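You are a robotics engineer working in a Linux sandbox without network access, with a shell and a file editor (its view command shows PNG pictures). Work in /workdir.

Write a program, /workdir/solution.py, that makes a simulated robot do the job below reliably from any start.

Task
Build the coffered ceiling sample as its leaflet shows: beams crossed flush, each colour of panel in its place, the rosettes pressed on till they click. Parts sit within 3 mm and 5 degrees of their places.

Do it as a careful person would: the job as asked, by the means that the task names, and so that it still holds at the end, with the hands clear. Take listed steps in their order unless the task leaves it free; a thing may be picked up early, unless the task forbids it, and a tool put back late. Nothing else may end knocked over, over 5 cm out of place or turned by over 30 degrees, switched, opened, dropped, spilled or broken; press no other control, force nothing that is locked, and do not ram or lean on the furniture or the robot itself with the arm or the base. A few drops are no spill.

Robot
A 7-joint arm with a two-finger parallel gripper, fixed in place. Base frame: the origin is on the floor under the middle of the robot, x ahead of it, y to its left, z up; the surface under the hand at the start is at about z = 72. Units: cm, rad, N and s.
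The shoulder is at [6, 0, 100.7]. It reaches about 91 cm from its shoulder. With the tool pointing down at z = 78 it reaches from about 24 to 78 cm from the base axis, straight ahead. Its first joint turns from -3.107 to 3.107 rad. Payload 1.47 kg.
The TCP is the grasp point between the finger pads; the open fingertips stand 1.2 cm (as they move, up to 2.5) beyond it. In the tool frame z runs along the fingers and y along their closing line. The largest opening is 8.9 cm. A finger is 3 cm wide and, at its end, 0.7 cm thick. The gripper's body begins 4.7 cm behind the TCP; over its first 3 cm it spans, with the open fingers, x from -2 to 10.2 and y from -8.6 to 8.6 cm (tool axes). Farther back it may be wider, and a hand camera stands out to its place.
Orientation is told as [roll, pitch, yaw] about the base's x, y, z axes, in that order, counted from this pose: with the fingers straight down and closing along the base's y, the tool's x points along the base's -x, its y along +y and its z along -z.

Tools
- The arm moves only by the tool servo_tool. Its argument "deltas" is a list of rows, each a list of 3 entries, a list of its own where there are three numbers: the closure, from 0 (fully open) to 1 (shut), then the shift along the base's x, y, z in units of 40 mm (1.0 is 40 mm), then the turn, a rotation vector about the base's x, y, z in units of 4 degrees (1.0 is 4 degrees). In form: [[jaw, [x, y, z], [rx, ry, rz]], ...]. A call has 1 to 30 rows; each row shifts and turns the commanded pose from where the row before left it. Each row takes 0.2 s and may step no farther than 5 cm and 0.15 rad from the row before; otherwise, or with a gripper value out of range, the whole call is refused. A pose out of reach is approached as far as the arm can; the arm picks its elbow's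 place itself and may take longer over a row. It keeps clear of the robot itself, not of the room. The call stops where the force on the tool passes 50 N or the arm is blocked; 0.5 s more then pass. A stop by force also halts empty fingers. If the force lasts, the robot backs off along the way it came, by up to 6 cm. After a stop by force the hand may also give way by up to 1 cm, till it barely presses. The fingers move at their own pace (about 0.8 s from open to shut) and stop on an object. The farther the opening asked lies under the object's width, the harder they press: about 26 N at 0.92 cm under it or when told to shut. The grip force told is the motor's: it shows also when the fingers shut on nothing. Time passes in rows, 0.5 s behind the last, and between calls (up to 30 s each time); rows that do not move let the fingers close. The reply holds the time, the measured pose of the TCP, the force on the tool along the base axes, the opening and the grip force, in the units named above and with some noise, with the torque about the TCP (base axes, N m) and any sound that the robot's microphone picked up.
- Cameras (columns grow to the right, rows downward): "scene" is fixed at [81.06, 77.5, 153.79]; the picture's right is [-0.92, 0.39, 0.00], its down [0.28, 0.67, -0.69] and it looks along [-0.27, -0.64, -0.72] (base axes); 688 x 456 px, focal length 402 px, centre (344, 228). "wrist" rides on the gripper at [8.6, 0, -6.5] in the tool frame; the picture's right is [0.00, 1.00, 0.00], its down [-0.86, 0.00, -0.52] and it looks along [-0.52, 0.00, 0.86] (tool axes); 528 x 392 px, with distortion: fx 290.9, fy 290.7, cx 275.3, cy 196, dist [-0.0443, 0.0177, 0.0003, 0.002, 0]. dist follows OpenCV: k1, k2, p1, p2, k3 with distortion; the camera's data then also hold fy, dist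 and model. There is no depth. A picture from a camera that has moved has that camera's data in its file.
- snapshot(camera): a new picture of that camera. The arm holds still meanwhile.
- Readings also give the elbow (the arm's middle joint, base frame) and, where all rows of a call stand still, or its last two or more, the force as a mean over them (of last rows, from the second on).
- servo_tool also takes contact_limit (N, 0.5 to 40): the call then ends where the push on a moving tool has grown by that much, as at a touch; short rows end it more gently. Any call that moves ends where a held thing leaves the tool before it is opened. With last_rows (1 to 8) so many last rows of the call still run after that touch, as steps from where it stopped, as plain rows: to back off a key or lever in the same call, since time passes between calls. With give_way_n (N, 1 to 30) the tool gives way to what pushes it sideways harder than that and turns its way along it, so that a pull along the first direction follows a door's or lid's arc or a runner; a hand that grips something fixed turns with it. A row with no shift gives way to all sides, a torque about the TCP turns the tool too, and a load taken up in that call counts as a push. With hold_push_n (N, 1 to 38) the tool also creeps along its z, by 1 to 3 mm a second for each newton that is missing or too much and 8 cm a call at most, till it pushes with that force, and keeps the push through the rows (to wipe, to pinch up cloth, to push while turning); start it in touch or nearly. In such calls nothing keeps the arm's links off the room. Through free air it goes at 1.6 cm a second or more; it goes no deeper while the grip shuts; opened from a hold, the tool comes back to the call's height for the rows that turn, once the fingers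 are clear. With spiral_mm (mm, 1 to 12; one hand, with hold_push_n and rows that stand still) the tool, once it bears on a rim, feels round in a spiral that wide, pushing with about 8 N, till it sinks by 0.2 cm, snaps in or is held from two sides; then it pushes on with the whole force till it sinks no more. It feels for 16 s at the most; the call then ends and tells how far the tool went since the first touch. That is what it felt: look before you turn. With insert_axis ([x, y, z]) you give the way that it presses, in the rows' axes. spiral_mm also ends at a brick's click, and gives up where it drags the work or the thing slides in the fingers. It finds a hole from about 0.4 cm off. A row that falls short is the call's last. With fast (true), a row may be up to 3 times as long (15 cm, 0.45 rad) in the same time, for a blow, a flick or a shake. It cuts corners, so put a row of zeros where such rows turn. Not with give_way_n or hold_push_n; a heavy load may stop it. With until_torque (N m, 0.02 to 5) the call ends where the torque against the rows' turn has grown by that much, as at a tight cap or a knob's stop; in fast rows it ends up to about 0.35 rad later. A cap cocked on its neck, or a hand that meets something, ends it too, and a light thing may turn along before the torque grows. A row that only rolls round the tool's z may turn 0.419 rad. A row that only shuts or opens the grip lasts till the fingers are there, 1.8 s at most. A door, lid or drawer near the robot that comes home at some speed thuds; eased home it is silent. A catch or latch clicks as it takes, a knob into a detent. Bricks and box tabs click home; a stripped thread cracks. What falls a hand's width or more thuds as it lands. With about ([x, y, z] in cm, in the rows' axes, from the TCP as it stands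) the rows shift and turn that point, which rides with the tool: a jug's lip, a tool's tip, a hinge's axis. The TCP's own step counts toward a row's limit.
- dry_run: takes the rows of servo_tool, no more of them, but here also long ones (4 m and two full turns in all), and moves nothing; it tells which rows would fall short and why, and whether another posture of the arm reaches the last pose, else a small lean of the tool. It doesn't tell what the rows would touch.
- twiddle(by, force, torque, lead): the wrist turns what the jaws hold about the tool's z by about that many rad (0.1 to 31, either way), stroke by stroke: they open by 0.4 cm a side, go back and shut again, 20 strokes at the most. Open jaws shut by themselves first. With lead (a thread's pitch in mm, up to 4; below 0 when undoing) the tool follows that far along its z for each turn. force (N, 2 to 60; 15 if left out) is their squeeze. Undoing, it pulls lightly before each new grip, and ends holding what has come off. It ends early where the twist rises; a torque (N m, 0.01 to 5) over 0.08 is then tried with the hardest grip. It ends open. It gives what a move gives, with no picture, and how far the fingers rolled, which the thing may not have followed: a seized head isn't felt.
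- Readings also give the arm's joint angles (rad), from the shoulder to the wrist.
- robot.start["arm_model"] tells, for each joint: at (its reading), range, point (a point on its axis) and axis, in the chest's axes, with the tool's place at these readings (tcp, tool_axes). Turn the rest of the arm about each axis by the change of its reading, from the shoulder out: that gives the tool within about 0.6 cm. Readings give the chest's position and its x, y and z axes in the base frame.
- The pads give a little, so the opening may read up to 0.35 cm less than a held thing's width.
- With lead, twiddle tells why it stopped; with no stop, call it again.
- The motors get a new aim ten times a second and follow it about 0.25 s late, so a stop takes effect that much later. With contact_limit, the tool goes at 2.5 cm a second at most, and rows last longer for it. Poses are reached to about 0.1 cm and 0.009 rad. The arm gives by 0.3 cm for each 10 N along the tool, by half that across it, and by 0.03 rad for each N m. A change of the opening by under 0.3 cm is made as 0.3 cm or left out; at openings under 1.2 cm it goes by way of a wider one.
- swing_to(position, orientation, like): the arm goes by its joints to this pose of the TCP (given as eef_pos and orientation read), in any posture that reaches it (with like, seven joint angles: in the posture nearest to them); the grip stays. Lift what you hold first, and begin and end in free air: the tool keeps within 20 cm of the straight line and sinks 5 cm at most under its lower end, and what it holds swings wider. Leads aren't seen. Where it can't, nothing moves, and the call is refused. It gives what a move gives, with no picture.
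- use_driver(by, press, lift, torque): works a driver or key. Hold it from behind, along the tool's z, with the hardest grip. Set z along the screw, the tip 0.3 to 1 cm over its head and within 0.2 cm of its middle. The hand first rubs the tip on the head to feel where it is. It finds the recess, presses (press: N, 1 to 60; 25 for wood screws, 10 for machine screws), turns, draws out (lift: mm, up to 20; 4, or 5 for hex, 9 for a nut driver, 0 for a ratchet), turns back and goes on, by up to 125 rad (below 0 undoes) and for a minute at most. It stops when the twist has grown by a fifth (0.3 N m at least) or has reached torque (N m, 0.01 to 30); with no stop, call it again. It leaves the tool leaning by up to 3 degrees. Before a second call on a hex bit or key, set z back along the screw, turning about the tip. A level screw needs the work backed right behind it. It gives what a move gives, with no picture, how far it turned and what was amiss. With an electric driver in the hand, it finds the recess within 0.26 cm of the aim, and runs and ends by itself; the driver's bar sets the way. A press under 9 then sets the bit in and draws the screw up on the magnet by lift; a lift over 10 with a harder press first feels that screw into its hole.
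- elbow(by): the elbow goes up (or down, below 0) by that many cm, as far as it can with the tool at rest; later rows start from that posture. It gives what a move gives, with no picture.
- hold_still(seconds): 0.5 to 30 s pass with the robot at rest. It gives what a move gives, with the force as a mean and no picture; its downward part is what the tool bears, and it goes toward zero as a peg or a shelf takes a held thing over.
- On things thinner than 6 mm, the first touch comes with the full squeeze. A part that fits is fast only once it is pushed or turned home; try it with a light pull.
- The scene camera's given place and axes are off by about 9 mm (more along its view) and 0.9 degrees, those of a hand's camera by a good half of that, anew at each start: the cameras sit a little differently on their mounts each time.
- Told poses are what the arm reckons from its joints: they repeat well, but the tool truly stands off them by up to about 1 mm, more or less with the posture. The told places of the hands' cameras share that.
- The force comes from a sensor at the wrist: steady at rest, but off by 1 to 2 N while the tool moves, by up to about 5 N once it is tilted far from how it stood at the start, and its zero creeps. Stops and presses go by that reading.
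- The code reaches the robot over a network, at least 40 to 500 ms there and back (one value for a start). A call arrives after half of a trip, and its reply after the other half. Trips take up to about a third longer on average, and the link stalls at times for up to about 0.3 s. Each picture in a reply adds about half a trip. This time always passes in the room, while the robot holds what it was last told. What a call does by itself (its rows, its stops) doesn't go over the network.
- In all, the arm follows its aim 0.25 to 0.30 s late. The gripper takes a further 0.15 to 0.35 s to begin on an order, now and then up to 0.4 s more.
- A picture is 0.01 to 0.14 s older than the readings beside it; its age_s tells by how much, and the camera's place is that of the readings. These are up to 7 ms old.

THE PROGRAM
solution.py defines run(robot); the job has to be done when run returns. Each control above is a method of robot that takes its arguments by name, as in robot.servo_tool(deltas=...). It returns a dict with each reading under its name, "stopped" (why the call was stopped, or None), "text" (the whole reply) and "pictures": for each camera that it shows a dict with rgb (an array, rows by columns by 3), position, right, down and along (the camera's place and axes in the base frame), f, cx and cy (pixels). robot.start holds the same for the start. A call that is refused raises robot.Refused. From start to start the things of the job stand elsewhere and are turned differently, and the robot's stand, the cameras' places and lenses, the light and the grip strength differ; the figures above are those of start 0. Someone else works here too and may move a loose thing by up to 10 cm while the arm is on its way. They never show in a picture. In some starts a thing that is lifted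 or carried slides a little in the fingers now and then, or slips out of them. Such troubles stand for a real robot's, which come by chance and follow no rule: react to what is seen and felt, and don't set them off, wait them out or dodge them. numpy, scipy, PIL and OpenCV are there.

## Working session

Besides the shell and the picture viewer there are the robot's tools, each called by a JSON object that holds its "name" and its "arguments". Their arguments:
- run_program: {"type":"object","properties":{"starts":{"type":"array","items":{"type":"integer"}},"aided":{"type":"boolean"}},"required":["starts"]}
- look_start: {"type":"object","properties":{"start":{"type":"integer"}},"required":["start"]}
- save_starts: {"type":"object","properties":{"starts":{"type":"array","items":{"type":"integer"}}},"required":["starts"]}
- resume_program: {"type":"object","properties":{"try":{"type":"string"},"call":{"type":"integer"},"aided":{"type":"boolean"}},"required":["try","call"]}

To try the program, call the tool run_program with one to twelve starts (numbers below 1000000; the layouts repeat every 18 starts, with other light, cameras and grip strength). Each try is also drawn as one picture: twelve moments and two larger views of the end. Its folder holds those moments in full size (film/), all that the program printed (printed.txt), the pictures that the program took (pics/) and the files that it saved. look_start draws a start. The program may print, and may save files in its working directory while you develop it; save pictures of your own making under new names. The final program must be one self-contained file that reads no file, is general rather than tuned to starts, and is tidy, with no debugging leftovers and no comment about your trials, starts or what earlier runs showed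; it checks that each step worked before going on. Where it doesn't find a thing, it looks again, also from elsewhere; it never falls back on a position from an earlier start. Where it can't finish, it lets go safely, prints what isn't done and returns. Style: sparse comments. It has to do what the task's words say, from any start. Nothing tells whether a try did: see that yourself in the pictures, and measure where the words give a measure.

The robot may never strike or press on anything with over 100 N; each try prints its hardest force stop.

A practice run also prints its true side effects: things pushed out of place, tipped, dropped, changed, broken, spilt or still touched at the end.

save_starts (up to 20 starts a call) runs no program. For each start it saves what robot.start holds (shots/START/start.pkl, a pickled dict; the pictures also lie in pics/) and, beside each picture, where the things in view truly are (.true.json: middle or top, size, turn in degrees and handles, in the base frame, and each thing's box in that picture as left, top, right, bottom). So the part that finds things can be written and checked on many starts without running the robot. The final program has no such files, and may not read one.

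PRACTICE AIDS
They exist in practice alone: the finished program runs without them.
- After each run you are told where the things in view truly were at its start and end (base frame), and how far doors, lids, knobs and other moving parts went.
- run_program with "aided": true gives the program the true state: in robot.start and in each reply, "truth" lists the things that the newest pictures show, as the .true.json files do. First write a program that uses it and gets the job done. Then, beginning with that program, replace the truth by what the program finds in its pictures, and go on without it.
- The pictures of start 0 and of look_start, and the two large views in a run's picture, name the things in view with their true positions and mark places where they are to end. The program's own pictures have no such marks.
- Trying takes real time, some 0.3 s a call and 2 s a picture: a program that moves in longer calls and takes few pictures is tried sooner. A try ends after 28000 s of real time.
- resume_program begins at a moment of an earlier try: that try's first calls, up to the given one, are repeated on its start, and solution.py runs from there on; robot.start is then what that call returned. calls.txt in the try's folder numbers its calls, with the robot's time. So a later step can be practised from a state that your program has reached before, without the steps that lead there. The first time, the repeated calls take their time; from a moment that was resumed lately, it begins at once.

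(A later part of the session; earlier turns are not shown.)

```bash
cd /workdir && wc -l src/*.py && cat src/e_job.py
```

```text
  226 src/a_geom.py
  374 src/b_view.py
  158 src/c_arm.py
  336 src/d_plan.py
  427 src/e_job.py
 1521 total


# ---------------------------------------------------------------- the job

SWEEPS = [(54, 28), (60, 0), (66, 36)]
FRAME_VIEWS = [((0, -6, 23), -85, 0), ((0, -3, 14), -45, 10), ((2, 0, 18), 0, 5), ((0, 3, 14), 45, 10), ((0, 6, 23), 85, 0)]
STEADY = np.array([0.15, 0.1, 0.015, 0.004, 0.004, 0.05])
SEATED = np.array([0.3, 0.3, 0.015, 0.01, 0.01, 0.05])
OFFSETS = [0 * X, 0.12 * X, -0.12 * X, 0.12 * Y, -0.12 * Y]
SLID = np.array([2, 0.1, 2, 0.01, 0.3, 0.05])


class Trouble(Exception):
    """Things aren't as believed, so it takes a new look."""


class Stuck(Exception):
    """There is no way on."""


class Job:
    def __init__(self, robot):
        self.robot, self.hand, self.arm = robot, Hand(robot), Arm(robot.start)
        self.scene = Scene(self.arm, TABLE)
        self.mount, self.cast = np.eye(4), np.zeros(2)
        self.rng = np.random.default_rng(0)
        self.pressed, self.concern = set(), None

    # ---- getting about

    def travel(self, target, joints):
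        """Takes the empty hand to this pose and posture, round whatever is in the way; False if it can't."""
        hand = self.hand

        def straight(T):
            return norm(between(hand.pose, T)[0]) < 1 or hand.follow([T])

        stations = self.scene.passage((hand.pose, hand.joints), (target, joints), hand.width)
        return (bool(stations) and straight(stations[0][0]) and all(hand.swing(*station) for station in stations[1:])
                and straight(target))

    def visit(self, target):
        """A view from this tool pose, in a list that is empty if the hand can't get there."""
        scene = self.scene
        joints = scene.reach(target)
        if joints is None or not (scene.hand_fits(target, OPEN, scene.things(), 2.0) and self.travel(target, joints)):
            return []
        self.hand.grip(OPEN)
        return [self.picture()]

    # ---- looking

    def picture(self):
        shot = self.robot.snapshot(camera="wrist")["pictures"]["wrist"]
        return View(shot, self.mount, self.cast, Thing(hand_shapes(self.hand.width)[2], "hand", self.hand.pose))

    def sweep(self, x, tilt):
        poses = [moved(facing(y / 3 * DEG, tilt * DEG), (x, y, TABLE + 32)) for y in (42, 22, 2, -18, -38)]
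        return [view for T in poses for view in self.visit(T)]

    def look_at(self, point, distance):
        """Views of a point from the left, the right and above."""
        views = []
        for options in ([(70, 0), (90, 10), (60, 20), (30, 40)], [(0, 5), (0, 20), (0, 35), (0, 55)],
                        [(-70, 0), (-90, 10), (-60, 20), (-30, 40)]):
            for away, (yaw, tilt) in itertools.product((distance, distance + 8), options):
                T = facing(self.arm.bearing(point) + yaw * DEG, tilt * DEG)
                seen = self.visit(moved(T, point - apply(T, CAMERA + away * GAZE)))
                if seen:
                    views += seen
                    break
        return views or self.sweep(*SWEEPS[0])

    def survey(self):
        scene, views = self.scene, []
        self.hand.shift(max(0, TABLE + 36 - self.hand.pose[2, 3]) * Z)
        self.hand.swing(HUBS[0], self.arm.posture(HUBS[0]))
        for sweep in SWEEPS:
            views += self.sweep(*sweep)
            if not self.cast.any():
                self.cast += np.median([tint_of(v.rgb[:200]) for v in views], axis=(0, 1, 2)) - TABLE_TINT
            self.note_fixtures(scene.frame or find_fixture(FRAME, views, [], TABLE + FLOOR, self.rng), views)
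            if scene.frame and scene.leaflet:
                break
        if not scene.frame:
            raise Stuck("the frame isn't to be seen")
        for offset, yaw, tilt in FRAME_VIEWS:
            views += self.visit(moved(facing(yaw * DEG, tilt * DEG), scene.frame.pose[:3, 3] + offset))
        self.mount, frame = calibrate(scene.frame, views)
        self.note_fixtures(frame, views)
        DEBUG("frame", *between(np.eye(4), frame.pose), "mount", *between(np.eye(4), self.mount), self.cast, scene.leaflet and scene.leaflet.pose[:3, 3])  #DBG
        self.take_stock(views, only_flat=True)
        scene.area = ConvexHull(np.vstack([apply(t.pose, t.shape.corners)[:, :2] for t in scene.parts + [frame]])).equations

    def note_fixtures(self, frame, views):
        scene = self.scene
        if frame:
            scene.frame, scene.table, scene.places = frame, frame.pose[2, 3] - FLOOR, places_in(frame.pose)
            scene.fixtures = [frame, Thing(BOARD, "wood", frame.pose)]
            leaflet = find_fixture(LEAFLET, views, scene.fixtures, scene.table, self.rng) or scene.leaflet
            if leaflet:
                scene.leaflet = Thing(LEAFLET, "print", leaflet.pose)
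                scene.fixtures.append(scene.leaflet)

    def seated(self, place, views, others):
        """The part that the views show sitting in this place, or None."""
        part = Thing(place.shape, place.colour, place.pose)
        if gone(part, views, others):
            return None
        seen, score = best_fit(part, views, others, SEATED, reaches=(2.5, 6), span=0)
        DEBUG("    seated", place.name, round(score, 2), *between(part.pose, seen.pose))  #DBG
        return part if score > SURE and fills(seen, place) else None

    def take_stock(self, views, only_flat=False):
        """Forgets the parts that aren't where they were, and looks around until all are found."""
        scene = self.scene
        for sweep in [None] + SWEEPS:
            views = views + self.sweep(*sweep) if sweep else views
            SAVE("stock", self, views)  #DBG
            scene.parts = [part for part in scene.parts if not gone(part, views, scene.things(part))]
            for place in scene.places if scene.parts else ():
                if not scene.holder(place) and any(lack[:2] == (place.shape, place.colour) for lack in scene.missing()):
                    scene.parts += filter(None, [self.seated(place, views, scene.things())])
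            for flat in (True, False) if only_flat else (False,):
                for shape, colour, count in scene.missing():
                    scene.parts += find_parts(shape, colour, count, views, scene.things(), scene.table, flat, self.rng)
            if not scene.missing():
                break

    def held_now(self, load):
        """Measures how the part sits in the fingers; None if the picture leaves it in doubt."""
        part, held = load.part, load.held
        views, tool, others = [self.picture()], self.hand.pose, self.scene.things(part)
        part.pose = tool @ held
        SAVE("held", self, views, part)  #DBG
        fit, score = best_fit(part, views, others, STEADY, tool[:3, :3], (2.5, 6), span=0)
        starts = [tool @ pose((x, 0, z)) @ held for x in (0, -0.8, 0.8) for z in (0, 0.6, 1.2)]
        slid, slid_score = best_fit(part, views, others, SLID, tool[:3, :3], (6, 14), starts, 3.5)
        DEBUG("    held", np.array([score, slid_score]), *between(held, inv(tool) @ fit.pose), "|", *between(held, inv(tool) @ slid.pose), "SLID" * int(slid_score > score + 0.08))  #DBG
        if slid_score > score + 0.08:
            fit, score = slid, slid_score
        if score < SURE:
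            return None
        if part.shape is ROSETTE and norm(fit.middle - part.middle) < 0.25 and angle(fit.pose[:3, 2], part.pose[:3, 2]) < 0.2:
            return held
        return inv(tool) @ fit.pose

    # ---- handling

    def check_hold(self, load):
        load.part.pose, load.joints = self.hand.pose @ load.held, self.hand.joints
        if self.hand.width < load.width - 0.6 or "left the tool" in (self.hand.reading["stopped"] or ""):
            raise Trouble("the part slipped out of the fingers")

    def let_go(self):
        hand = self.hand
        if hand.opening == 0 and hand.width > 0.3:
            hand.grip(hand.width + 0.8)
        hand.follow([hand.pose @ pose(-HOVER * Z)], step=2.0, rest=1)

    def withdraw(self):
        """Lowers whatever is held until it bears, lets go and backs off."""
        hand = self.hand
        hand.follow([], rest=2)
        if hand.opening == 0 and hand.width > 0.3:
            hand.shift((self.scene.table - hand.pose[2, 3]) * Z, step=0.3, contact_limit=3)
        elif self.scene.hand_fits(hand.pose, hand.width, self.scene.things(), 1.5):
            return
        self.let_go()

    def take(self, grasp):
        scene, hand = self.scene, self.hand
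        part, held, width = grasp.load
        if not self.travel(grasp.tool @ pose(-HOVER * Z), grasp.load.joints):
            scene.failed.append(grasp.tool)
            raise Trouble("the hand didn't get to the part")
        hand.grip(grasp.opening)
        views = [self.picture()]
        SAVE("take", self, views, part)  #DBG
        seen, score = best_fit(part, views, scene.things(part), FLAT)
        DEBUG("    seen", round(score, 2), *between(part.pose, seen.pose), "tilt", round(angle(grasp.tool[:3, 2], -Z) / DEG))  #DBG
        if (score < SURE or norm(seen.middle - part.middle) > 0.7
                or any(gone(other, views, scene.things(other)) for other in scene.loose())):
            raise Trouble("the parts don't lie as they did")
        part.pose = nearest_alike(part.shape, seen.pose, part.pose)
        tool = part.pose @ inv(held)
        for back, step in ((HOVER - 1.5, 0.5), (1.0, 0.4), (0.0, 0.2)):
            if not hand.follow([tool @ pose(-back * Z)], step=step, contact_limit=5):
                break
        miss = (inv(hand.pose) @ tool)[:3, 3]
        if norm(miss) < 0.35:
            hand.grip(0)
            DEBUG("    grip", hand.width, miss, hand.force)  #DBG
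            if abs(hand.width - width) < 0.4:
                return Load(part, pose(miss * (1, 0, 1)) @ held, width, hand.joints)
        scene.failed.append(grasp.tool)
        raise Trouble("the fingers didn't get hold of the part")

    def bring(self, load, aim):
        """Carries the part until it is seen to hang above its goal. aim gives the tool's last pose, or None."""
        hand = self.hand
        for _ in range(4):
            self.check_hold(load)
            tool = aim(load)
            if tool is None:
                return None
            way = self.scene.route(load, tool)
            arrived = hand.follow(way[:1], step=1.5) and hand.follow(way[1:], rest=1)
            self.check_hold(load)
            if not arrived:
                raise Trouble("the hand was stopped on its way")
            before, held = load.held, self.held_now(load)
            if held is None:
                return None
            load.held = held
            shift, turn = between(before, held)
            if norm(shift) < 0.25 and norm(turn) < 3 * DEG:
                return tool @ before @ inv(held)
        return None

    def set_down(self, load, up, place):
        scene, hand, part = self.scene, self.hand, load.part
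        tool = self.bring(load, lambda load: scene.rest_for(load, up, place))
        if tool is None:
            raise Trouble("the part can't be set down as planned")
        hand.settle(moved(tool, 0.8 * Z), 0.1)
        hand.shift(-2 * Z, step=0.15, contact_limit=3)
        self.check_hold(load)
        self.let_go()
        views = [self.picture()]
        SAVE("rest", self, views, part)  #DBG
        seen, score = best_fit(laid_flat(part, scene.table), views, scene.things(part), FLAT)
        DEBUG("    rests", round(score, 2), seen.middle, seen.pose[2, :3])  #DBG
        if score < SURE + 0.1:
            raise Trouble("the part moved as it was set down")
        part.pose = seen.pose

    def wiggle(self, radius):
        """Works a part that has caught to and fro under a light push."""
        middle = moved(self.hand.pose, -0.12 * Z)
        circle = [moved(middle, radius * apply(pose(turn=a * DEG * Z), X)) for a in range(0, 400, 36)]
        twists = [moved(middle, turn=side * radius / 8 * Z) for side in (1, 1, -1, -1, 0)]
        self.hand.follow([middle] + circle + twists)

    def lower(self, tool, place):
        """Lowers the part into its place; False if it stays on top of something."""
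        hand = self.hand

        def left():
            return hand.pose[2, 3] - tool[2, 3]

        steps = [moved(tool, (place.entry + rise) * Z) for rise in (0.9, 0.55) if left() > place.entry + rise]
        if not (all(hand.follow([T], step=0.3, contact_limit=4) for T in steps)
                and hand.settle(moved(tool, (place.entry + 0.28) * Z))):
            return False
        if place.shape is ROSETTE:
            found = hand.feel(4)
            DEBUG("    down", between(tool, hand.pose)[0], hand.force, found)  #DBG
            return hand.clicked or (found and left() < 0.5)
        hand.shift(-0.9 * Z, step=0.08, contact_limit=2.5)
        if left() > place.entry - 0.3:
            hand.feel(2.5)
            DEBUG("    down felt", between(tool, hand.pose)[0], hand.force, hand.reading["stopped"] is not None)  #DBG
        if left() > place.entry - 0.4:
            return False
        for radius in (0, 0.1, 0.14, 0.18, 0.22):
            if radius:
                self.wiggle(radius)
            hand.shift(-(left() + 0.35) * Z, step=0.14, contact_limit=4)
            DEBUG("    down", radius, between(tool, hand.pose)[0], hand.force, hand.reading["stopped"] is not None)  #DBG
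            if left() < 0.25 or hand.width < 1:
                break
        return left() < 0.25

    def insert(self, load, place):
        for offset in OFFSETS:
            tool = self.bring(load, lambda load: self.scene.seat_for(load, place))
            if tool is None:
                break
            self.hand.sounds = ""
            entered = self.lower(moved(tool, offset), place)
            self.check_hold(load)
            if entered:
                return self.leave_in_place(load.part, place)
        self.set_down(load, place.pose[2, :3], place)

    def press(self, place, limit):
        """Pushes down, step by step, until a click is heard or the force passes the limit."""
        hand, idle = self.hand, self.hand.force
        for _ in range(14):
            push = hand.force - idle
            if hand.clicked or push[2] > limit or not hand.shift(push * (0.01, 0.01, 0) - 0.25 * Z):
                break
            DEBUG("    press", hand.pose[:3, 3], hand.force)  #DBG
        if hand.clicked:
            self.pressed.add(place.name)
            hand.shift(-0.2 * Z)
            DEBUG("    press", hand.pose[:3, 3], hand.force)  #DBG
        hand.shift((hand.force - idle)[2] / 30 * Z)

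    def press_home(self, place):
        """Presses a rosette that sits on its pin with the shut fingertips."""
        hand, top = self.hand, apply(place.pose, ROSETTE.high[2] * Z)
        tool = moved(facing(self.arm.bearing(top)), top + (fingertip(0) + 2) * Z)
        if not self.travel(tool, self.arm.posture(tool)):
            raise Trouble("the hand didn't get to the part")
        hand.grip(0)
        hand.settle(moved(tool, -1.2 * Z), 0.08)
        hand.sounds = ""
        hand.shift(-1.2 * Z, step=0.1, contact_limit=3)
        self.press(place, 38)
        self.let_go()
        if not hand.clicked:
            print(f"{place.name}: no click was heard under the full push")
            self.pressed.add(place.name)

    def leave_in_place(self, part, place):
        scene = self.scene
        if part.shape is ROSETTE:
            self.press(place, 18)
        part.pose = place.pose
        self.let_go()
        views = [self.picture()]
        SAVE("placed", self, views, part)  #DBG
        if not self.seated(place, views, scene.things(part)) and place.name not in self.pressed:
            raise Trouble("the part doesn't sit in its place")

    # ---- the steps

    def undone(self):
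        return [place for place in self.scene.places
                if not self.scene.holder(place) or (place.shape is ROSETTE and place.name not in self.pressed)]

    def choose(self, place):
        """The part to move next for this place, the place it is meant for, and the plan for it."""
        scene = self.scene

        def fits(part, place):
            return part.shape is place.shape and part.colour == place.colour

        def effort(part):
            return norm(part.middle - scene.frame.middle) + 50 * angle(part.pose[2, :3], place.pose[2, :3])

        astray = sorted(filter(scene.over_frame, scene.loose()), key=lambda part: -part.middle[2])
        wanted = astray or sorted((part for part in scene.loose() if fits(part, place)), key=effort)
        in_the_way = [other for part in wanted for other in scene.parts
                      if other not in wanted and (other.shape is PANEL or other in scene.loose())
                      and other.distance(apply(part.pose, part.shape.skin)).min() < 1.5]
        for part in wanted + in_the_way:
            direct = part in wanted and fits(part, place)
            goal = place if direct else [p for p in scene.places if fits(part, p)][-1]
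            grasp, up = scene.plan(part, goal, direct)
            if grasp is not None:
                return part, goal, grasp, up
        SAVE("stuck", self, [], wanted[0] if wanted else None)  #DBG
        scene.failed.clear()
        self.concern = wanted[0] if wanted else None
        raise Trouble("the hand can't get at the part" if wanted else "no such part is to be seen")

    def advance(self, place):
        """Takes one step towards filling this place."""
        scene = self.scene
        self.concern = scene.holder(place)
        if self.concern:
            return self.press_home(place)
        part, goal, grasp, up = self.choose(place)
        self.concern = part
        DEBUG(place.name, "from", part.middle, part.pose[2, :3], "up", up, self.hand.reading["time_s"])  #DBG
        load = self.take(grasp)
        scene.parts = [other for other in scene.parts if not rides_on(other, part)]
        if up is None:
            self.insert(load, goal)
        else:
            self.set_down(load, up, goal)
        if scene.missing():
            self.take_stock(self.look_at(part.middle, 24))

    def recover(self):
        """Frees the hand and looks anew where the trouble was."""
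        scene, concern = self.scene, self.concern or self.scene.frame
        self.withdraw()
        others = [part for part in scene.parts if part is not concern]
        if not supported(concern, scene.things(concern), scene.table):
            scene.parts = others
        views = self.look_at(np.r_[concern.middle[:2], scene.table + 2], 32)
        scene.parts = others
        self.take_stock(views)

    def inspect(self):
        """Looks over the whole sample and forgets any part that doesn't sit in its place."""
        scene, self.concern = self.scene, None
        views = self.look_at(scene.frame.middle, 32)
        for place in scene.places:
            part = scene.holder(place)
            if place.shape is not ROSETTE and not self.seated(place, views, scene.things(part)):
                scene.parts.remove(part)
        self.take_stock(views)

    def build(self):
        self.survey()
        tries, troubled = Counter(), False
        while self.undone() or troubled:
            name = self.undone()[0].name if self.undone() else "last look"
            tries[name] += 1
            if tries[name] > 24:
                raise Stuck(f"the {name} keeps failing")
            try:
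                if troubled:
                    self.recover()
                else:
                    self.advance(self.undone()[0])
                if not self.undone():
                    self.inspect()
                troubled = False
            except Trouble as trouble:
                print(f"{name}: {trouble}")
                troubled = True


def run(robot):
    job = Job(robot)
    try:
        job.build()
        print("The ceiling sample is built.")
    except (Stuck, Trouble, robot.Refused) as reason:
        job.withdraw()
        print(f"Giving up, as {reason}. Not done:", ", ".join(place.name for place in job.undone()) or "the sample")
```

```bash
cd /workdir && cat src/d_plan.py src/c_arm.py
```

```text
# ---------------------------------------------------------------- the work and how to handle it

Place = namedtuple("Place", "name shape colour pose entry")
Grasp = namedtuple("Grasp", "tool opening load")

KINDS = [(BEAM, "brown", 4), (PANEL, "gold", 1), (PANEL, "blue", 4), (PANEL, "white", 4), (ROSETTE, "gold", 4)]
SYMMETRY = {BEAM: 2, PANEL: 4, ROSETTE: 24}
LEAN = {BEAM: 12 * DEG, PANEL: 12 * DEG, ROSETTE: 7 * DEG}
STAGES = {BEAM: (1,), PANEL: (20, 40, 55), ROSETTE: (15, 30, 90)}
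LEAFLET_SKIN = cKDTree(LEAFLET.skin)
HOVER = 6.0
ROLLING_ROOM = 1.9
TABLE = 72.0
HUBS = [moved(facing(0), (x, y, TABLE + z)) for x, y, z in ((48, 0, 38), (42, -15, 46))]


class Load:
    """A part in the fingers: held is its pose in the tool's axes, joints the posture of the arm that holds it."""

    def __init__(self, part, held, width, joints):
        self.part, self.held, self.width, self.joints = part, held, width, joints

    def __iter__(self):
        return iter((self.part, self.held, self.width))


def places_in(frame):
    """The leaflet's steps; entry is how high above its place a part begins to need a true fit."""
    cells = [(2 * PIN * i, 2 * PIN * j) for j in (1, 0, -1) for i in (1, 0, -1)]
    steps = [("lower beam", BEAM, "brown", pose((x, 0, 1.5), np.pi / 2 * Z), PIN_TOP) for x in (PIN, -PIN)]
    steps += [("upper beam", BEAM, "brown", pose((0, y, 1.5), np.pi * X), RIM) for y in (-PIN, PIN)]
    for rank, colour in enumerate(("gold", "blue", "white")):
        steps += [(colour + " panel", PANEL, colour, pose((*cell, 0)), RIM)
                  for cell in cells if np.count_nonzero(cell) == rank]
    steps += [("rosette", ROSETTE, "gold", pose((x, y, RIM)), PIN_TOP - RIM) for y, x in CROSSINGS]
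    return [Place(f"{name} ({T[0, 3]:+.0f}, {T[1, 3]:+.0f})", shape, colour, frame @ T, entry)
            for name, shape, colour, T, entry in steps]


def alike(shape, T):
    return [T @ pose(turn=Z * 2 * np.pi * k / SYMMETRY[shape]) for k in range(SYMMETRY[shape])]


def nearest_alike(shape, T, near):
    if shape is ROSETTE:
        return T @ pose(turn=Z * np.arctan2(T[:3, 1] @ near[:3, 0], T[:3, 0] @ near[:3, 0]))
    return min(alike(shape, T), key=lambda V: norm(between(V, near)[1]))


def fills(part, place, within=0.25):
    if part.shape is not place.shape or part.colour != place.colour:
        return False
    shift, turn = between(nearest_alike(part.shape, place.pose, part.pose), part.pose)
    return norm(shift) < within and norm(turn) < (1.5 if part.shape is BEAM else 4) * DEG


def rides_on(part, below):
    return part.shape is ROSETTE and below.shape is PANEL and np.abs(apply(inv(below.pose), part.middle)).max() < 3.5


def can_set(up):
    """Whether the hand stays above the table while this direction, in the tool's axes, is upright."""
    return up[2] < -0.3 and abs(up[1]) < 0.72


def rolls(part, held, up):
    return part.shape is BEAM and abs(held[1, :3] @ up) > 0.9


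def handles(part, bearing):
    """Where the fingers may close: cost, point, closing axis, width, and how far the tips may pass the point."""
    if part.shape is BEAM:
        spots = (0, 1.5, -1.5, 7.5, -7.5, 10, -10)
        return [(0.4 * abs(x), x * X, axis, width, np.arange(deep, deep - 1.9, -0.3))
                for x in spots for axis, width, deep in ((Y, 2.0, 1.1), (Z, 3.0, 1.3))]
    up = part.pose[2, :3]
    across = np.cross(Z, up if abs(up[2]) < 0.995 else facing(bearing)[:3, 0] @ part.pose[:3, :3])
    axes = [apply(pose(turn=a * DEG * Z), unit(across)) for a in range(0, 180, 15)]
    if part.shape is ROSETTE:
        return [(0, 0.5 * Z, axis, 2.4, np.arange(0.32 if up[2] > 0.9 else 0.82, -0.1, -0.1)) for axis in axes]
    rims = [(3 + abs(k) / 4, 0.3 * Z + k * np.cross(Z, axis), axis, 7.0, np.arange(1.2, 0.2, -0.3))
            for axis in (X, Y) for k in (0, 2, -2)]
    return [(0, 2 * Z, axis, 1.6, np.arange(0.8, 0, -0.15)) for axis in axes] + rims


class Scene:
    """What is known to stand on the table, and the moves that fit between it."""

    def __init__(self, arm, table):
        self.arm, self.table = arm, table
        self.frame = self.leaflet = self.area = None
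        self.fixtures, self.parts, self.places, self.failed = [], [], [], []

    def things(self, but=None):
        return [thing for thing in self.fixtures + self.parts if thing is not but]

    def holder(self, place):
        return next((part for part in self.parts if fills(part, place)), None)

    def loose(self):
        return [part for part in self.parts if not any(fills(part, place) for place in self.places)]

    def missing(self):
        lacks = [(shape, colour, count - sum(p.shape is shape and p.colour == colour for p in self.parts))
                 for shape, colour, count in KINDS]
        return [lack for lack in lacks if lack[2] > 0]

    def over_frame(self, part):
        return (np.abs(apply(inv(self.frame.pose) @ part.pose, part.shape.core)[:, :2]).max(1) < 14.8).any()

    def clear(self, shape, T, margin, things, above=None):
        """Whether the shape keeps this margin from the things, and as much (or above) from the table."""
        corners = apply(T, shape.corners)
        if corners[:, 2].min() < self.table + (margin if above is None else above):
            return False
        points = None
        for thing in things:
            local = (corners - thing.pose[:3, 3]) @ thing.pose[:3, :3]
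            if np.maximum(local.min(0) - thing.shape.high, thing.shape.low - local.max(0)).max() < margin:
                points = apply(T, shape.skin) if points is None else points
                if thing.distance(points, margin).min() < margin:
                    return False
        return True

    def hand_fits(self, tool, width, things, margin=0.12):
        fingers, body, _ = hand_shapes(width)
        return self.clear(fingers, tool, margin, things) and self.clear(body, tool, margin + 0.6, things)

    def arm_gap(self, joints):
        """How far the arm's links keep from the leaflet and from what lies on the table."""
        centres = self.arm.centres(joints)
        gaps = centres[:, 2] - self.table - 5
        if self.leaflet is not None:
            gaps = np.minimum(gaps, LEAFLET_SKIN.query(apply(inv(self.leaflet.pose), centres))[0])
        return (gaps - self.arm.radii).min()

    def reach(self, tool, gap=3.0):
        """A posture for this tool pose in which the arm keeps the gap, or None."""
        postures = (self.arm.posture(tool, swivel) for swivel in (0, 0.6, -0.6, 1.1, -1.1))
        return next((joints for joints in postures if joints is not None and self.arm_gap(joints) > gap), None)

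    def track(self, poses, joints):
        """The posture after following these poses, or None if the arm can't."""
        gap = min(2.0, self.arm_gap(joints) - 0.3)
        for T in poses:
            joints = self.arm.solve(T, joints, slack=0.08)
            if joints is None or self.arm_gap(joints) < gap:
                return None
        return joints

    def comes_free(self, tool, opening, things, margin=0.12):
        return all(self.hand_fits(tool @ pose(-back * Z), opening, things, margin) for back in (0, 1, 2, 4, HOVER))

    def exits(self, tool, joints, width):
        """Straight ways out of a tool pose, back and up: their length, last pose and posture."""
        for back, lift in itertools.product((0, 8), (0, 4, 10, 18, 28)):
            shift = lift * Z - back * tool[:3, 2]
            line = [moved(tool, t * shift) for t in np.linspace(0, 1, int(norm(shift) / 2) + 1)[1:]]
            end = self.track(line, joints)
            if end is not None and all(self.hand_fits(T, width, self.things()) for T in line):
                yield back + lift, moved(tool, shift), end

    def swings_free(self, start, end, width):
        gap = min(2.0, self.arm_gap(start) - 0.3, self.arm_gap(end) - 0.3)
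        way = np.linspace(start, end, int(np.abs(end - start).max() / 0.03) + 3)[1:-1]
        return all(self.arm_gap(joints) > gap and self.hand_fits(self.arm.tool_at(joints), width, self.things(), 1.5)
                   for joints in np.vstack([way[::5], way]))

    def passage(self, start, goal, width):
        """Stations (pose, posture) for the empty hand: straight to the first, by the joints to the last, straight on."""
        ends = sorted(itertools.product(self.exits(*start, width), self.exits(*goal, width)),
                      key=lambda pair: pair[0][0] + pair[1][0])
        hubs = ([(T, self.arm.posture(T))] for T in HUBS)
        for hub in itertools.chain([[]], hubs):
            for first, last in ends:
                stations = [first[1:], *hub, last[1:]]
                if all(self.swings_free(a[1], b[1], width) for a, b in zip(stations, stations[1:])):
                    return stations
        return []

    def grasps(self, part, useful):
        """The ways to take the part with a useful attitude of the tool, the easiest first."""
        bearing = self.arm.bearing(part.middle)
        outward, things, options = facing(bearing)[:3, 0], self.things(), []
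        for cost, point, axis, width, depths in handles(part, bearing):
            sides = (0,) if part.shape is BEAM else (0, 0.5, -0.5, 1, -1)
            seats = sorted((1.5 * (depths[0] - depth) + 0.4 * abs(side) + tight, side, depth, room)
                           for side in sides for depth in depths for room, tight in ((1.7, 0), (1.2, 1), (0.7, 4)))
            for y in np.outer((1, -1), part.pose[:3, :3] @ axis):
                if abs(y[2]) < 0.72:
                    x = unit(np.cross(Z, y))
                    upright = from_axes(x, y, np.cross(x, y), apply(part.pose, point))
                    for tilt in range(-50, 71, 5):
                        total = cost + 0.7 * angle(x, outward) ** 2 + abs(tilt - 1) / 10 + 3 * abs(y[2])
                        T = upright @ pose(turn=tilt * DEG * Y)
                        if useful(inv(T) @ part.pose):
                            options.append((total, len(options), T, width, seats))
        heapq.heapify(options)
        while options:
            total, number, T, width, ((cost, side, depth, room), *seats) = heapq.heappop(options)
            tool = T @ pose((side, 0, depth - fingertip(width)))
            if any(norm(shift) < 1.5 and norm(turn) < 0.3 for shift, turn in (between(F, tool) for F in self.failed)):
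                continue
            free = self.comes_free(tool, width + room, things)
            joints = self.reach(tool, min(3.0, 2.5 * room)) if free else None
            joints = None if joints is None else self.track([moved(tool, 2 * Z), tool @ pose(-HOVER * Z)], joints)
            if joints is not None:
                yield Grasp(tool, width + max(room - 0.5, 0.7), Load(part, inv(tool) @ part.pose, width, joints))
                continue
            seats = [seat for seat in seats if not free or (seat[1:3] == (side, depth) and seat[3] < 1)]
            if seats:
                heapq.heappush(options, (total - cost + seats[0][0], number, T, width, seats))

    def seat_for(self, load, place):
        """The tool pose that puts the load in its place; None if the hand doesn't fit."""
        part, held, width = load
        tools = [T @ inv(held) for T in alike(part.shape, place.pose)]
        if angle(tools[0][:3, 2], -Z) > 20 * DEG:
            return None
        now = part.pose @ inv(held)
        ahead = facing(self.arm.bearing(place.pose[:3, 3]))
        for tool in sorted(tools, key=lambda T: norm(between(ahead, T)[1]) + 0.3 * norm(between(now, T)[1])):
            if self.comes_free(tool, width + 0.8, self.things(part)) and self.route(load, tool):
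                return tool
        return None

    def spots(self, part):
        """Free points of the table in easy reach, those near the part first."""
        grid = np.array(box(np.arange(-90, 90, 2.0), np.arange(-90, 90, 2.0), (self.table + 0.3,)))
        grid = grid[(grid[:, :2] @ self.area[:, :2].T + self.area[:, 2]).max(1) < 0]
        away = norm(grid[:, :2] - self.arm.shoulder[:2], axis=1)
        room = np.min([thing.distance(grid) for thing in self.things(part)], axis=0)
        cost = norm(grid - part.middle, axis=1) - 3 * np.minimum(room, 8) + 0.5 * np.abs(away - 57)
        cost[(away < 38) | (away > 66) | (room < (4.5 if part.shape is PANEL else 3))] = np.inf
        while np.isfinite(cost).any():
            spot = grid[cost.argmin()]
            cost[norm(grid - spot, axis=1) < 3.5] = np.inf
            yield spot

    def rests_for(self, load, up):
        """Tool poses that set the load on a free spot with its own axis up upright."""
        part, held, width = load
        if rolls(part, held, up):
            yield from self.ledges_for(load, up.round())
        up = held[:3, :3] @ up
        if not can_set(up):
            return
        x = unit(np.cross(up, Y))
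        turned, things = inv(from_axes(x, np.cross(up, x), up, (0, 0, 0))), self.things(part)
        for spot in itertools.islice(self.spots(part), 40):
            for yaw in sorted(range(-105, 106, 15), key=abs):
                tool = pose(turn=(self.arm.bearing(spot) + yaw * DEG) * Z) @ turned
                low, tips = lowest(part.at(tool @ held)), lowest(Thing(hand_shapes(width)[0], "hand", tool))
                tool[:3, 3] = *(spot - apply(tool @ held, part.shape.middle))[:2], self.table - min(low, tips)
                if tips < low - 0.6 or not self.hand_fits(tool, width + 0.8, [], -0.01):
                    return
                outline = apply(tool @ held, part.shape.corners)[:, :2]
                if ((outline @ self.area[:, :2].T + self.area[:, 2]).max() < 1
                        and self.clear(part.shape, tool @ held, 1.5, things, -1)
                        and self.comes_free(moved(tool, 0.15 * Z), width + 0.8, things) and self.route(load, tool)):
                    yield tool

    def ledges_for(self, load, up):
        """Tool poses that lay a beam across the frame, rolled so far that it tips on until its axis up is upright."""
        part, held, width = load
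        things = self.things(part)
        bearers = [self.frame] + [other for other in self.parts if other.shape is BEAM and other not in self.loose()]
        flat = inv(from_axes(X, np.cross(up, X), up, -width / 2 * up))
        ahead, half = np.sign((flat @ inv(held))[1, 2]), apply(flat, BEAM.corners)[:, 1].max()
        feet = np.array([box(end * np.r_[2:3.1:0.5, 6.5:12:0.5], (side,), (-0.3,))
                         for end in (1, -1) for side in (half, -half)])
        for x, y, yaw in np.random.default_rng(0).uniform(-1, 1, (2500, 3)) * (11, 11, np.pi):
            base = self.frame.pose @ pose((x, y, RIM), yaw * Z)
            borne = np.min([bearer.distance(apply(base, feet)) for bearer in bearers], axis=0) < -0.2
            if borne.any(1).all() and self.clear(BEAM, base @ flat, 1.0, [t for t in things if t not in bearers]):
                tool = base @ pose(ahead * half * Y, -ahead * 24 * DEG * X) @ pose(-ahead * half * Y) @ flat @ inv(held)
                if self.comes_free(tool, width + ROLLING_ROOM, things, 0.3) and self.route(load, tool):
                    yield tool

    def plan(self, part, place, direct=True, staged=True):
        """A grasp, and which of the part's axes is to stand upright on the table (None: it goes to its place)."""
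        goal_up = place.pose[2, :3]
        upright = self.grasps(part, lambda held: angle(held[:3, :3] @ goal_up, -Z) < LEAN[part.shape])
        for grasp in itertools.islice(upright, 20 if direct else 0):
            if self.seat_for(grasp.load, place) is not None:
                return grasp, None
        for off in [0] + [sign * off for off in STAGES[part.shape] for sign in (1, -1) if staged]:
            def up(held):
                return off * held[1, :3] if off and part.shape is BEAM else apply(pose(turn=off * DEG * held[1, :3]), goal_up)

            def useful(held):
                gains = not off or up(held) @ goal_up > part.pose[2, :3] @ goal_up + 0.1
                return gains and (can_set(held[:3, :3] @ up(held)) or rolls(part, held, up(held)))

            grasps = self.grasps(part, useful)
            rests = ((grasp, tool) for grasp in itertools.islice(grasps, 60)
                     for tool in itertools.islice(self.rests_for(grasp.load, up(grasp.load.held)), 0, 17, 4))
            for grasp, tool in itertools.islice(rests, 15):
                if self.leads_on(grasp.load, tool, place):
                    return grasp, up(grasp.load.held)
        return None, None

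    def leads_on(self, load, tool, place):
        """Whether the part, let go at this tool pose, tips the right way up or can be taken anew to that end."""
        part, start = load.part, load.part.pose
        part.pose = tool @ load.held
        leads = (part.shape is BEAM or part.pose[2, :3] @ place.pose[2, :3] > 0.3
                 or self.plan(part, place, staged=False)[0] is not None)
        part.pose = start
        return leads

    def rest_for(self, load, up, place):
        rests = itertools.islice(self.rests_for(load, up), 0, 60, 4)
        return next((tool for tool in rests if self.leads_on(load, tool, place)), None)

    def route(self, load, end):
        """Poses that carry the load clear over all things until the tool is above end; none if the arm can't."""
        part, held, width = load
        shift, turn = between(part.pose, end @ held)
        count = int(max(norm(shift) / 2.5, norm(turn) / 0.1)) + 2
        line = [moved(part.pose, t * shift, t * turn) @ inv(held) for t in np.linspace(0, 1, count)]
        if self.track([moved(T, 3 * Z) for T in line[::2]] + [end], load.joints) is None:
            return []
        things, heights = self.things(part), []
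        for T in line:
            free = (R for R in (moved(T, lift * Z) for lift in np.arange(-8, 30, 0.5))
                    if self.clear(part.shape, R @ held, 1.5, things) and self.hand_fits(R, width, things, 1.0))
            heights.append(next(free, moved(T, 30 * Z))[2, 3])
        for k in (0, -1):
            heights[k] = max(heights[k], line[k][2, 3])
        apart = np.abs(np.subtract.outer(range(count), range(count)))
        heights = (np.array(heights) - 1.2 * np.maximum(apart - 1, 0)).max(1)
        way = [moved(T, (height - T[2, 3]) * Z) for T, height in zip(line, heights)]
        return way if self.track(way + [end], load.joints) is not None else []


# ---------------------------------------------------------------- the arm

OPEN = 8.9
CAMERA, GAZE = np.array([8.6, 0, -6.5]), np.array([-0.44, 0, 0.9])
UNTURNED = from_axes(-X, Y, -Z, (0, 0, 0))
LINK_BALLS = [(1, (6, 7.5, 2), 5.5), (1, (6, 6, 10), 5), (1, (6, 1, 17), 5), (2, (7, 0, 23), 4.8),
              (2, (11.25, 3.5, 29.3), 5.2), (3, (11.25, -5.5, 29.3), 5), (3, (6, -6, 36), 4.5),
              (3, (3.5, 0, 42), 4.8), (4, (3.5, 0, 50), 4.3), (4, (3.5, -4, 57), 4.3),
              (4, (3.5, -7, 63.5), 4.5), (5, (3.5, 0, 63.5), 5), (5, (-4.1, 0, 64), 4.5)]


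def facing(yaw, tilt=0.0):
    """The tool with its camera towards this bearing and its fingers tilted that way from straight down."""
    return pose(turn=yaw * Z) @ pose(turn=-tilt * Y) @ pose(turn=np.pi * X)


class Arm:
    """The arm's kinematics; its links are balls, given for all joints at zero."""

    def __init__(self, start):
        model = start["arm_model"]
        chest = from_axes(*start["chest axes"], start["chest position"])
        self.at, self.range = np.array(model["at"]), np.array(model["range"])
        self.points = apply(chest, model["point"])
        self.axes = unit(np.array(model["axis"]) @ chest[:3, :3].T)
        self.tool = chest @ from_axes(*model["tool_axes"], model["tcp"])
        self.shoulder = self.points[1]
        upright = self.links(np.zeros(7))
        self.balls = [(k, apply(inv(upright[k]) @ chest, centre)) for k, centre, _ in LINK_BALLS]
        self.radii = np.array([radius for _, _, radius in LINK_BALLS])

    def links(self, joints):
        out, T = [], np.eye(4)
        for turn, point, axis in zip(joints - self.at, self.points, self.axes):
            step = pose(turn=turn * axis)
            step[:3, 3] = point - step[:3, :3] @ point
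            T = T @ step
            out.append(T)
        return np.array(out)

    def tool_at(self, joints):
        return self.links(joints)[-1] @ self.tool

    def centres(self, joints):
        links = self.links(joints)
        return np.array([apply(links[k], centre) for k, centre in self.balls])

    def bearing(self, point):
        x, y = point[:2] - self.shoulder[:2]
        return np.arctan2(y, x)

    def solve(self, target, joints, free=np.ones(7), slack=0.0):
        """The joint angles for this tool pose that lie nearest to the given ones, or None."""
        if norm(apply(target, -24.7 * Z) - self.shoulder) > 72.5:
            return None
        for _ in range(25):
            links = self.links(joints)
            tool = links[-1] @ self.tool
            shift, turn = between(tool, target)
            miss = np.r_[shift / 30, turn]
            if norm(miss) < 1e-3:
                inside = (joints > self.range[:, 0] + 0.1) & (joints < self.range[:, 1] - 0.1)
                return joints if inside.all() and joints[3] > 0.62 - slack else None
            axes = np.einsum("kij,kj->ki", links[:, :3, :3], self.axes)
            points = np.einsum("kij,kj->ki", links[:, :3, :3], self.points) + links[:, :3, 3]
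            rates = np.c_[np.cross(axes, tool[:3, 3] - points) / 30, axes].T * free
            step = rates.T @ np.linalg.solve(rates @ rates.T + 3e-4 * np.eye(6), miss)
            joints = joints + step * min(1, 0.6 / np.abs(step).max())
        return None

    def posture(self, target, swivel=0.0):
        """Joint angles with the elbow up, or swung sideways by this angle of the third joint."""
        joints = np.array([self.bearing(apply(target, -24.7 * Z)), 0.5, 0, 1.6, 0, 1.0, 0])
        joints[6] = np.clip(-between(self.tool_at(joints), target)[1][2], -2.8, 2.8)
        joints[2] = swivel
        return self.solve(target, joints, np.array([1, 1, 0.1, 1, 1, 1, 1]))


class Hand:
    """Moves the tool; every move counts from where the tool was last measured."""

    def __init__(self, robot):
        self.robot, self.reading, self.opening = robot, robot.start, OPEN
        self.sounds = ""

    @property
    def pose(self):
        turn = Rotation.from_euler("xyz", self.reading["orientation"]).as_rotvec()
        return pose(self.reading["eef_pos"], turn) @ UNTURNED

    @property
    def joints(self):
        return np.array(self.reading["joint angles"])

    @property
    def width(self):
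        return self.reading["gripper_width"]

    @property
    def force(self):
        return np.array(self.reading["wrist_force"])

    @property
    def clicked(self):
        return "snap" in self.sounds or "click" in self.sounds

    def follow(self, poses, step=3.0, rest=0, **options):
        """Goes through these poses in rows of at most step; False if the robot stopped on the way."""
        jaw = float(np.clip(1 - self.opening / OPEN, 0, 1))
        rows = []
        for here, there in zip([self.pose] + poses, poses):
            shift, turn = between(here, there)
            count = int(max(norm(shift) / step, norm(turn) / 0.12)) + 1
            rows += [[jaw, (shift / count / 4).tolist(), (turn / count / (4 * DEG)).tolist()]] * count
        rows += [[jaw, [0, 0, 0], [0, 0, 0]]] * rest
        for first in range(0, len(rows), 30):
            self.reading = self.robot.servo_tool(deltas=rows[first:first + 30], **options)
            self.sounds += str(self.reading.get("heard", ""))
            EXTRA(self.reading)  #DBG
            if self.reading["stopped"]:
                return False
        return True

    def shift(self, by, **options):
        return self.follow([moved(self.pose, by)], **options)

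    def settle(self, target, within=0.035):
        """Works the play out of the joints until the tool is at the target; False if it touches something."""
        for _ in range(6):
            shift, turn = between(self.pose, target)
            if norm(shift * (1, 1, 0.3)) < within and norm(turn) < within / 7:
                break
            if not self.follow([moved(self.pose, 0.8 * shift, 0.7 * turn)], contact_limit=8):
                return False
        return True

    def feel(self, push):
        """Feels for an opening below, in a spiral under a light push; False if the tool found none."""
        self.follow([], rest=2, hold_push_n=push, spiral_mm=4, insert_axis=[0, 0, -1])
        return "sank" in (self.reading["stopped"] or "")

    def grip(self, opening):
        self.opening = opening
        self.follow([], rest=2)

    def swing(self, target, joints):
        orientation = Rotation.from_matrix((target @ UNTURNED)[:3, :3]).as_euler("xyz")
        try:
            self.reading = self.robot.swing_to(position=target[:3, 3].tolist(), orientation=orientation.tolist(),
                                               like=joints.tolist())
        except self.robot.Refused:
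            DEBUG("      swing refused", joints, self.joints)  #DBG
            return False
        EXTRA(self.reading)  #DBG
        if np.abs(self.joints - joints).max() > 0.3: DEBUG("      swing off", joints, self.joints)  #DBG
        return not self.reading["stopped"]
```

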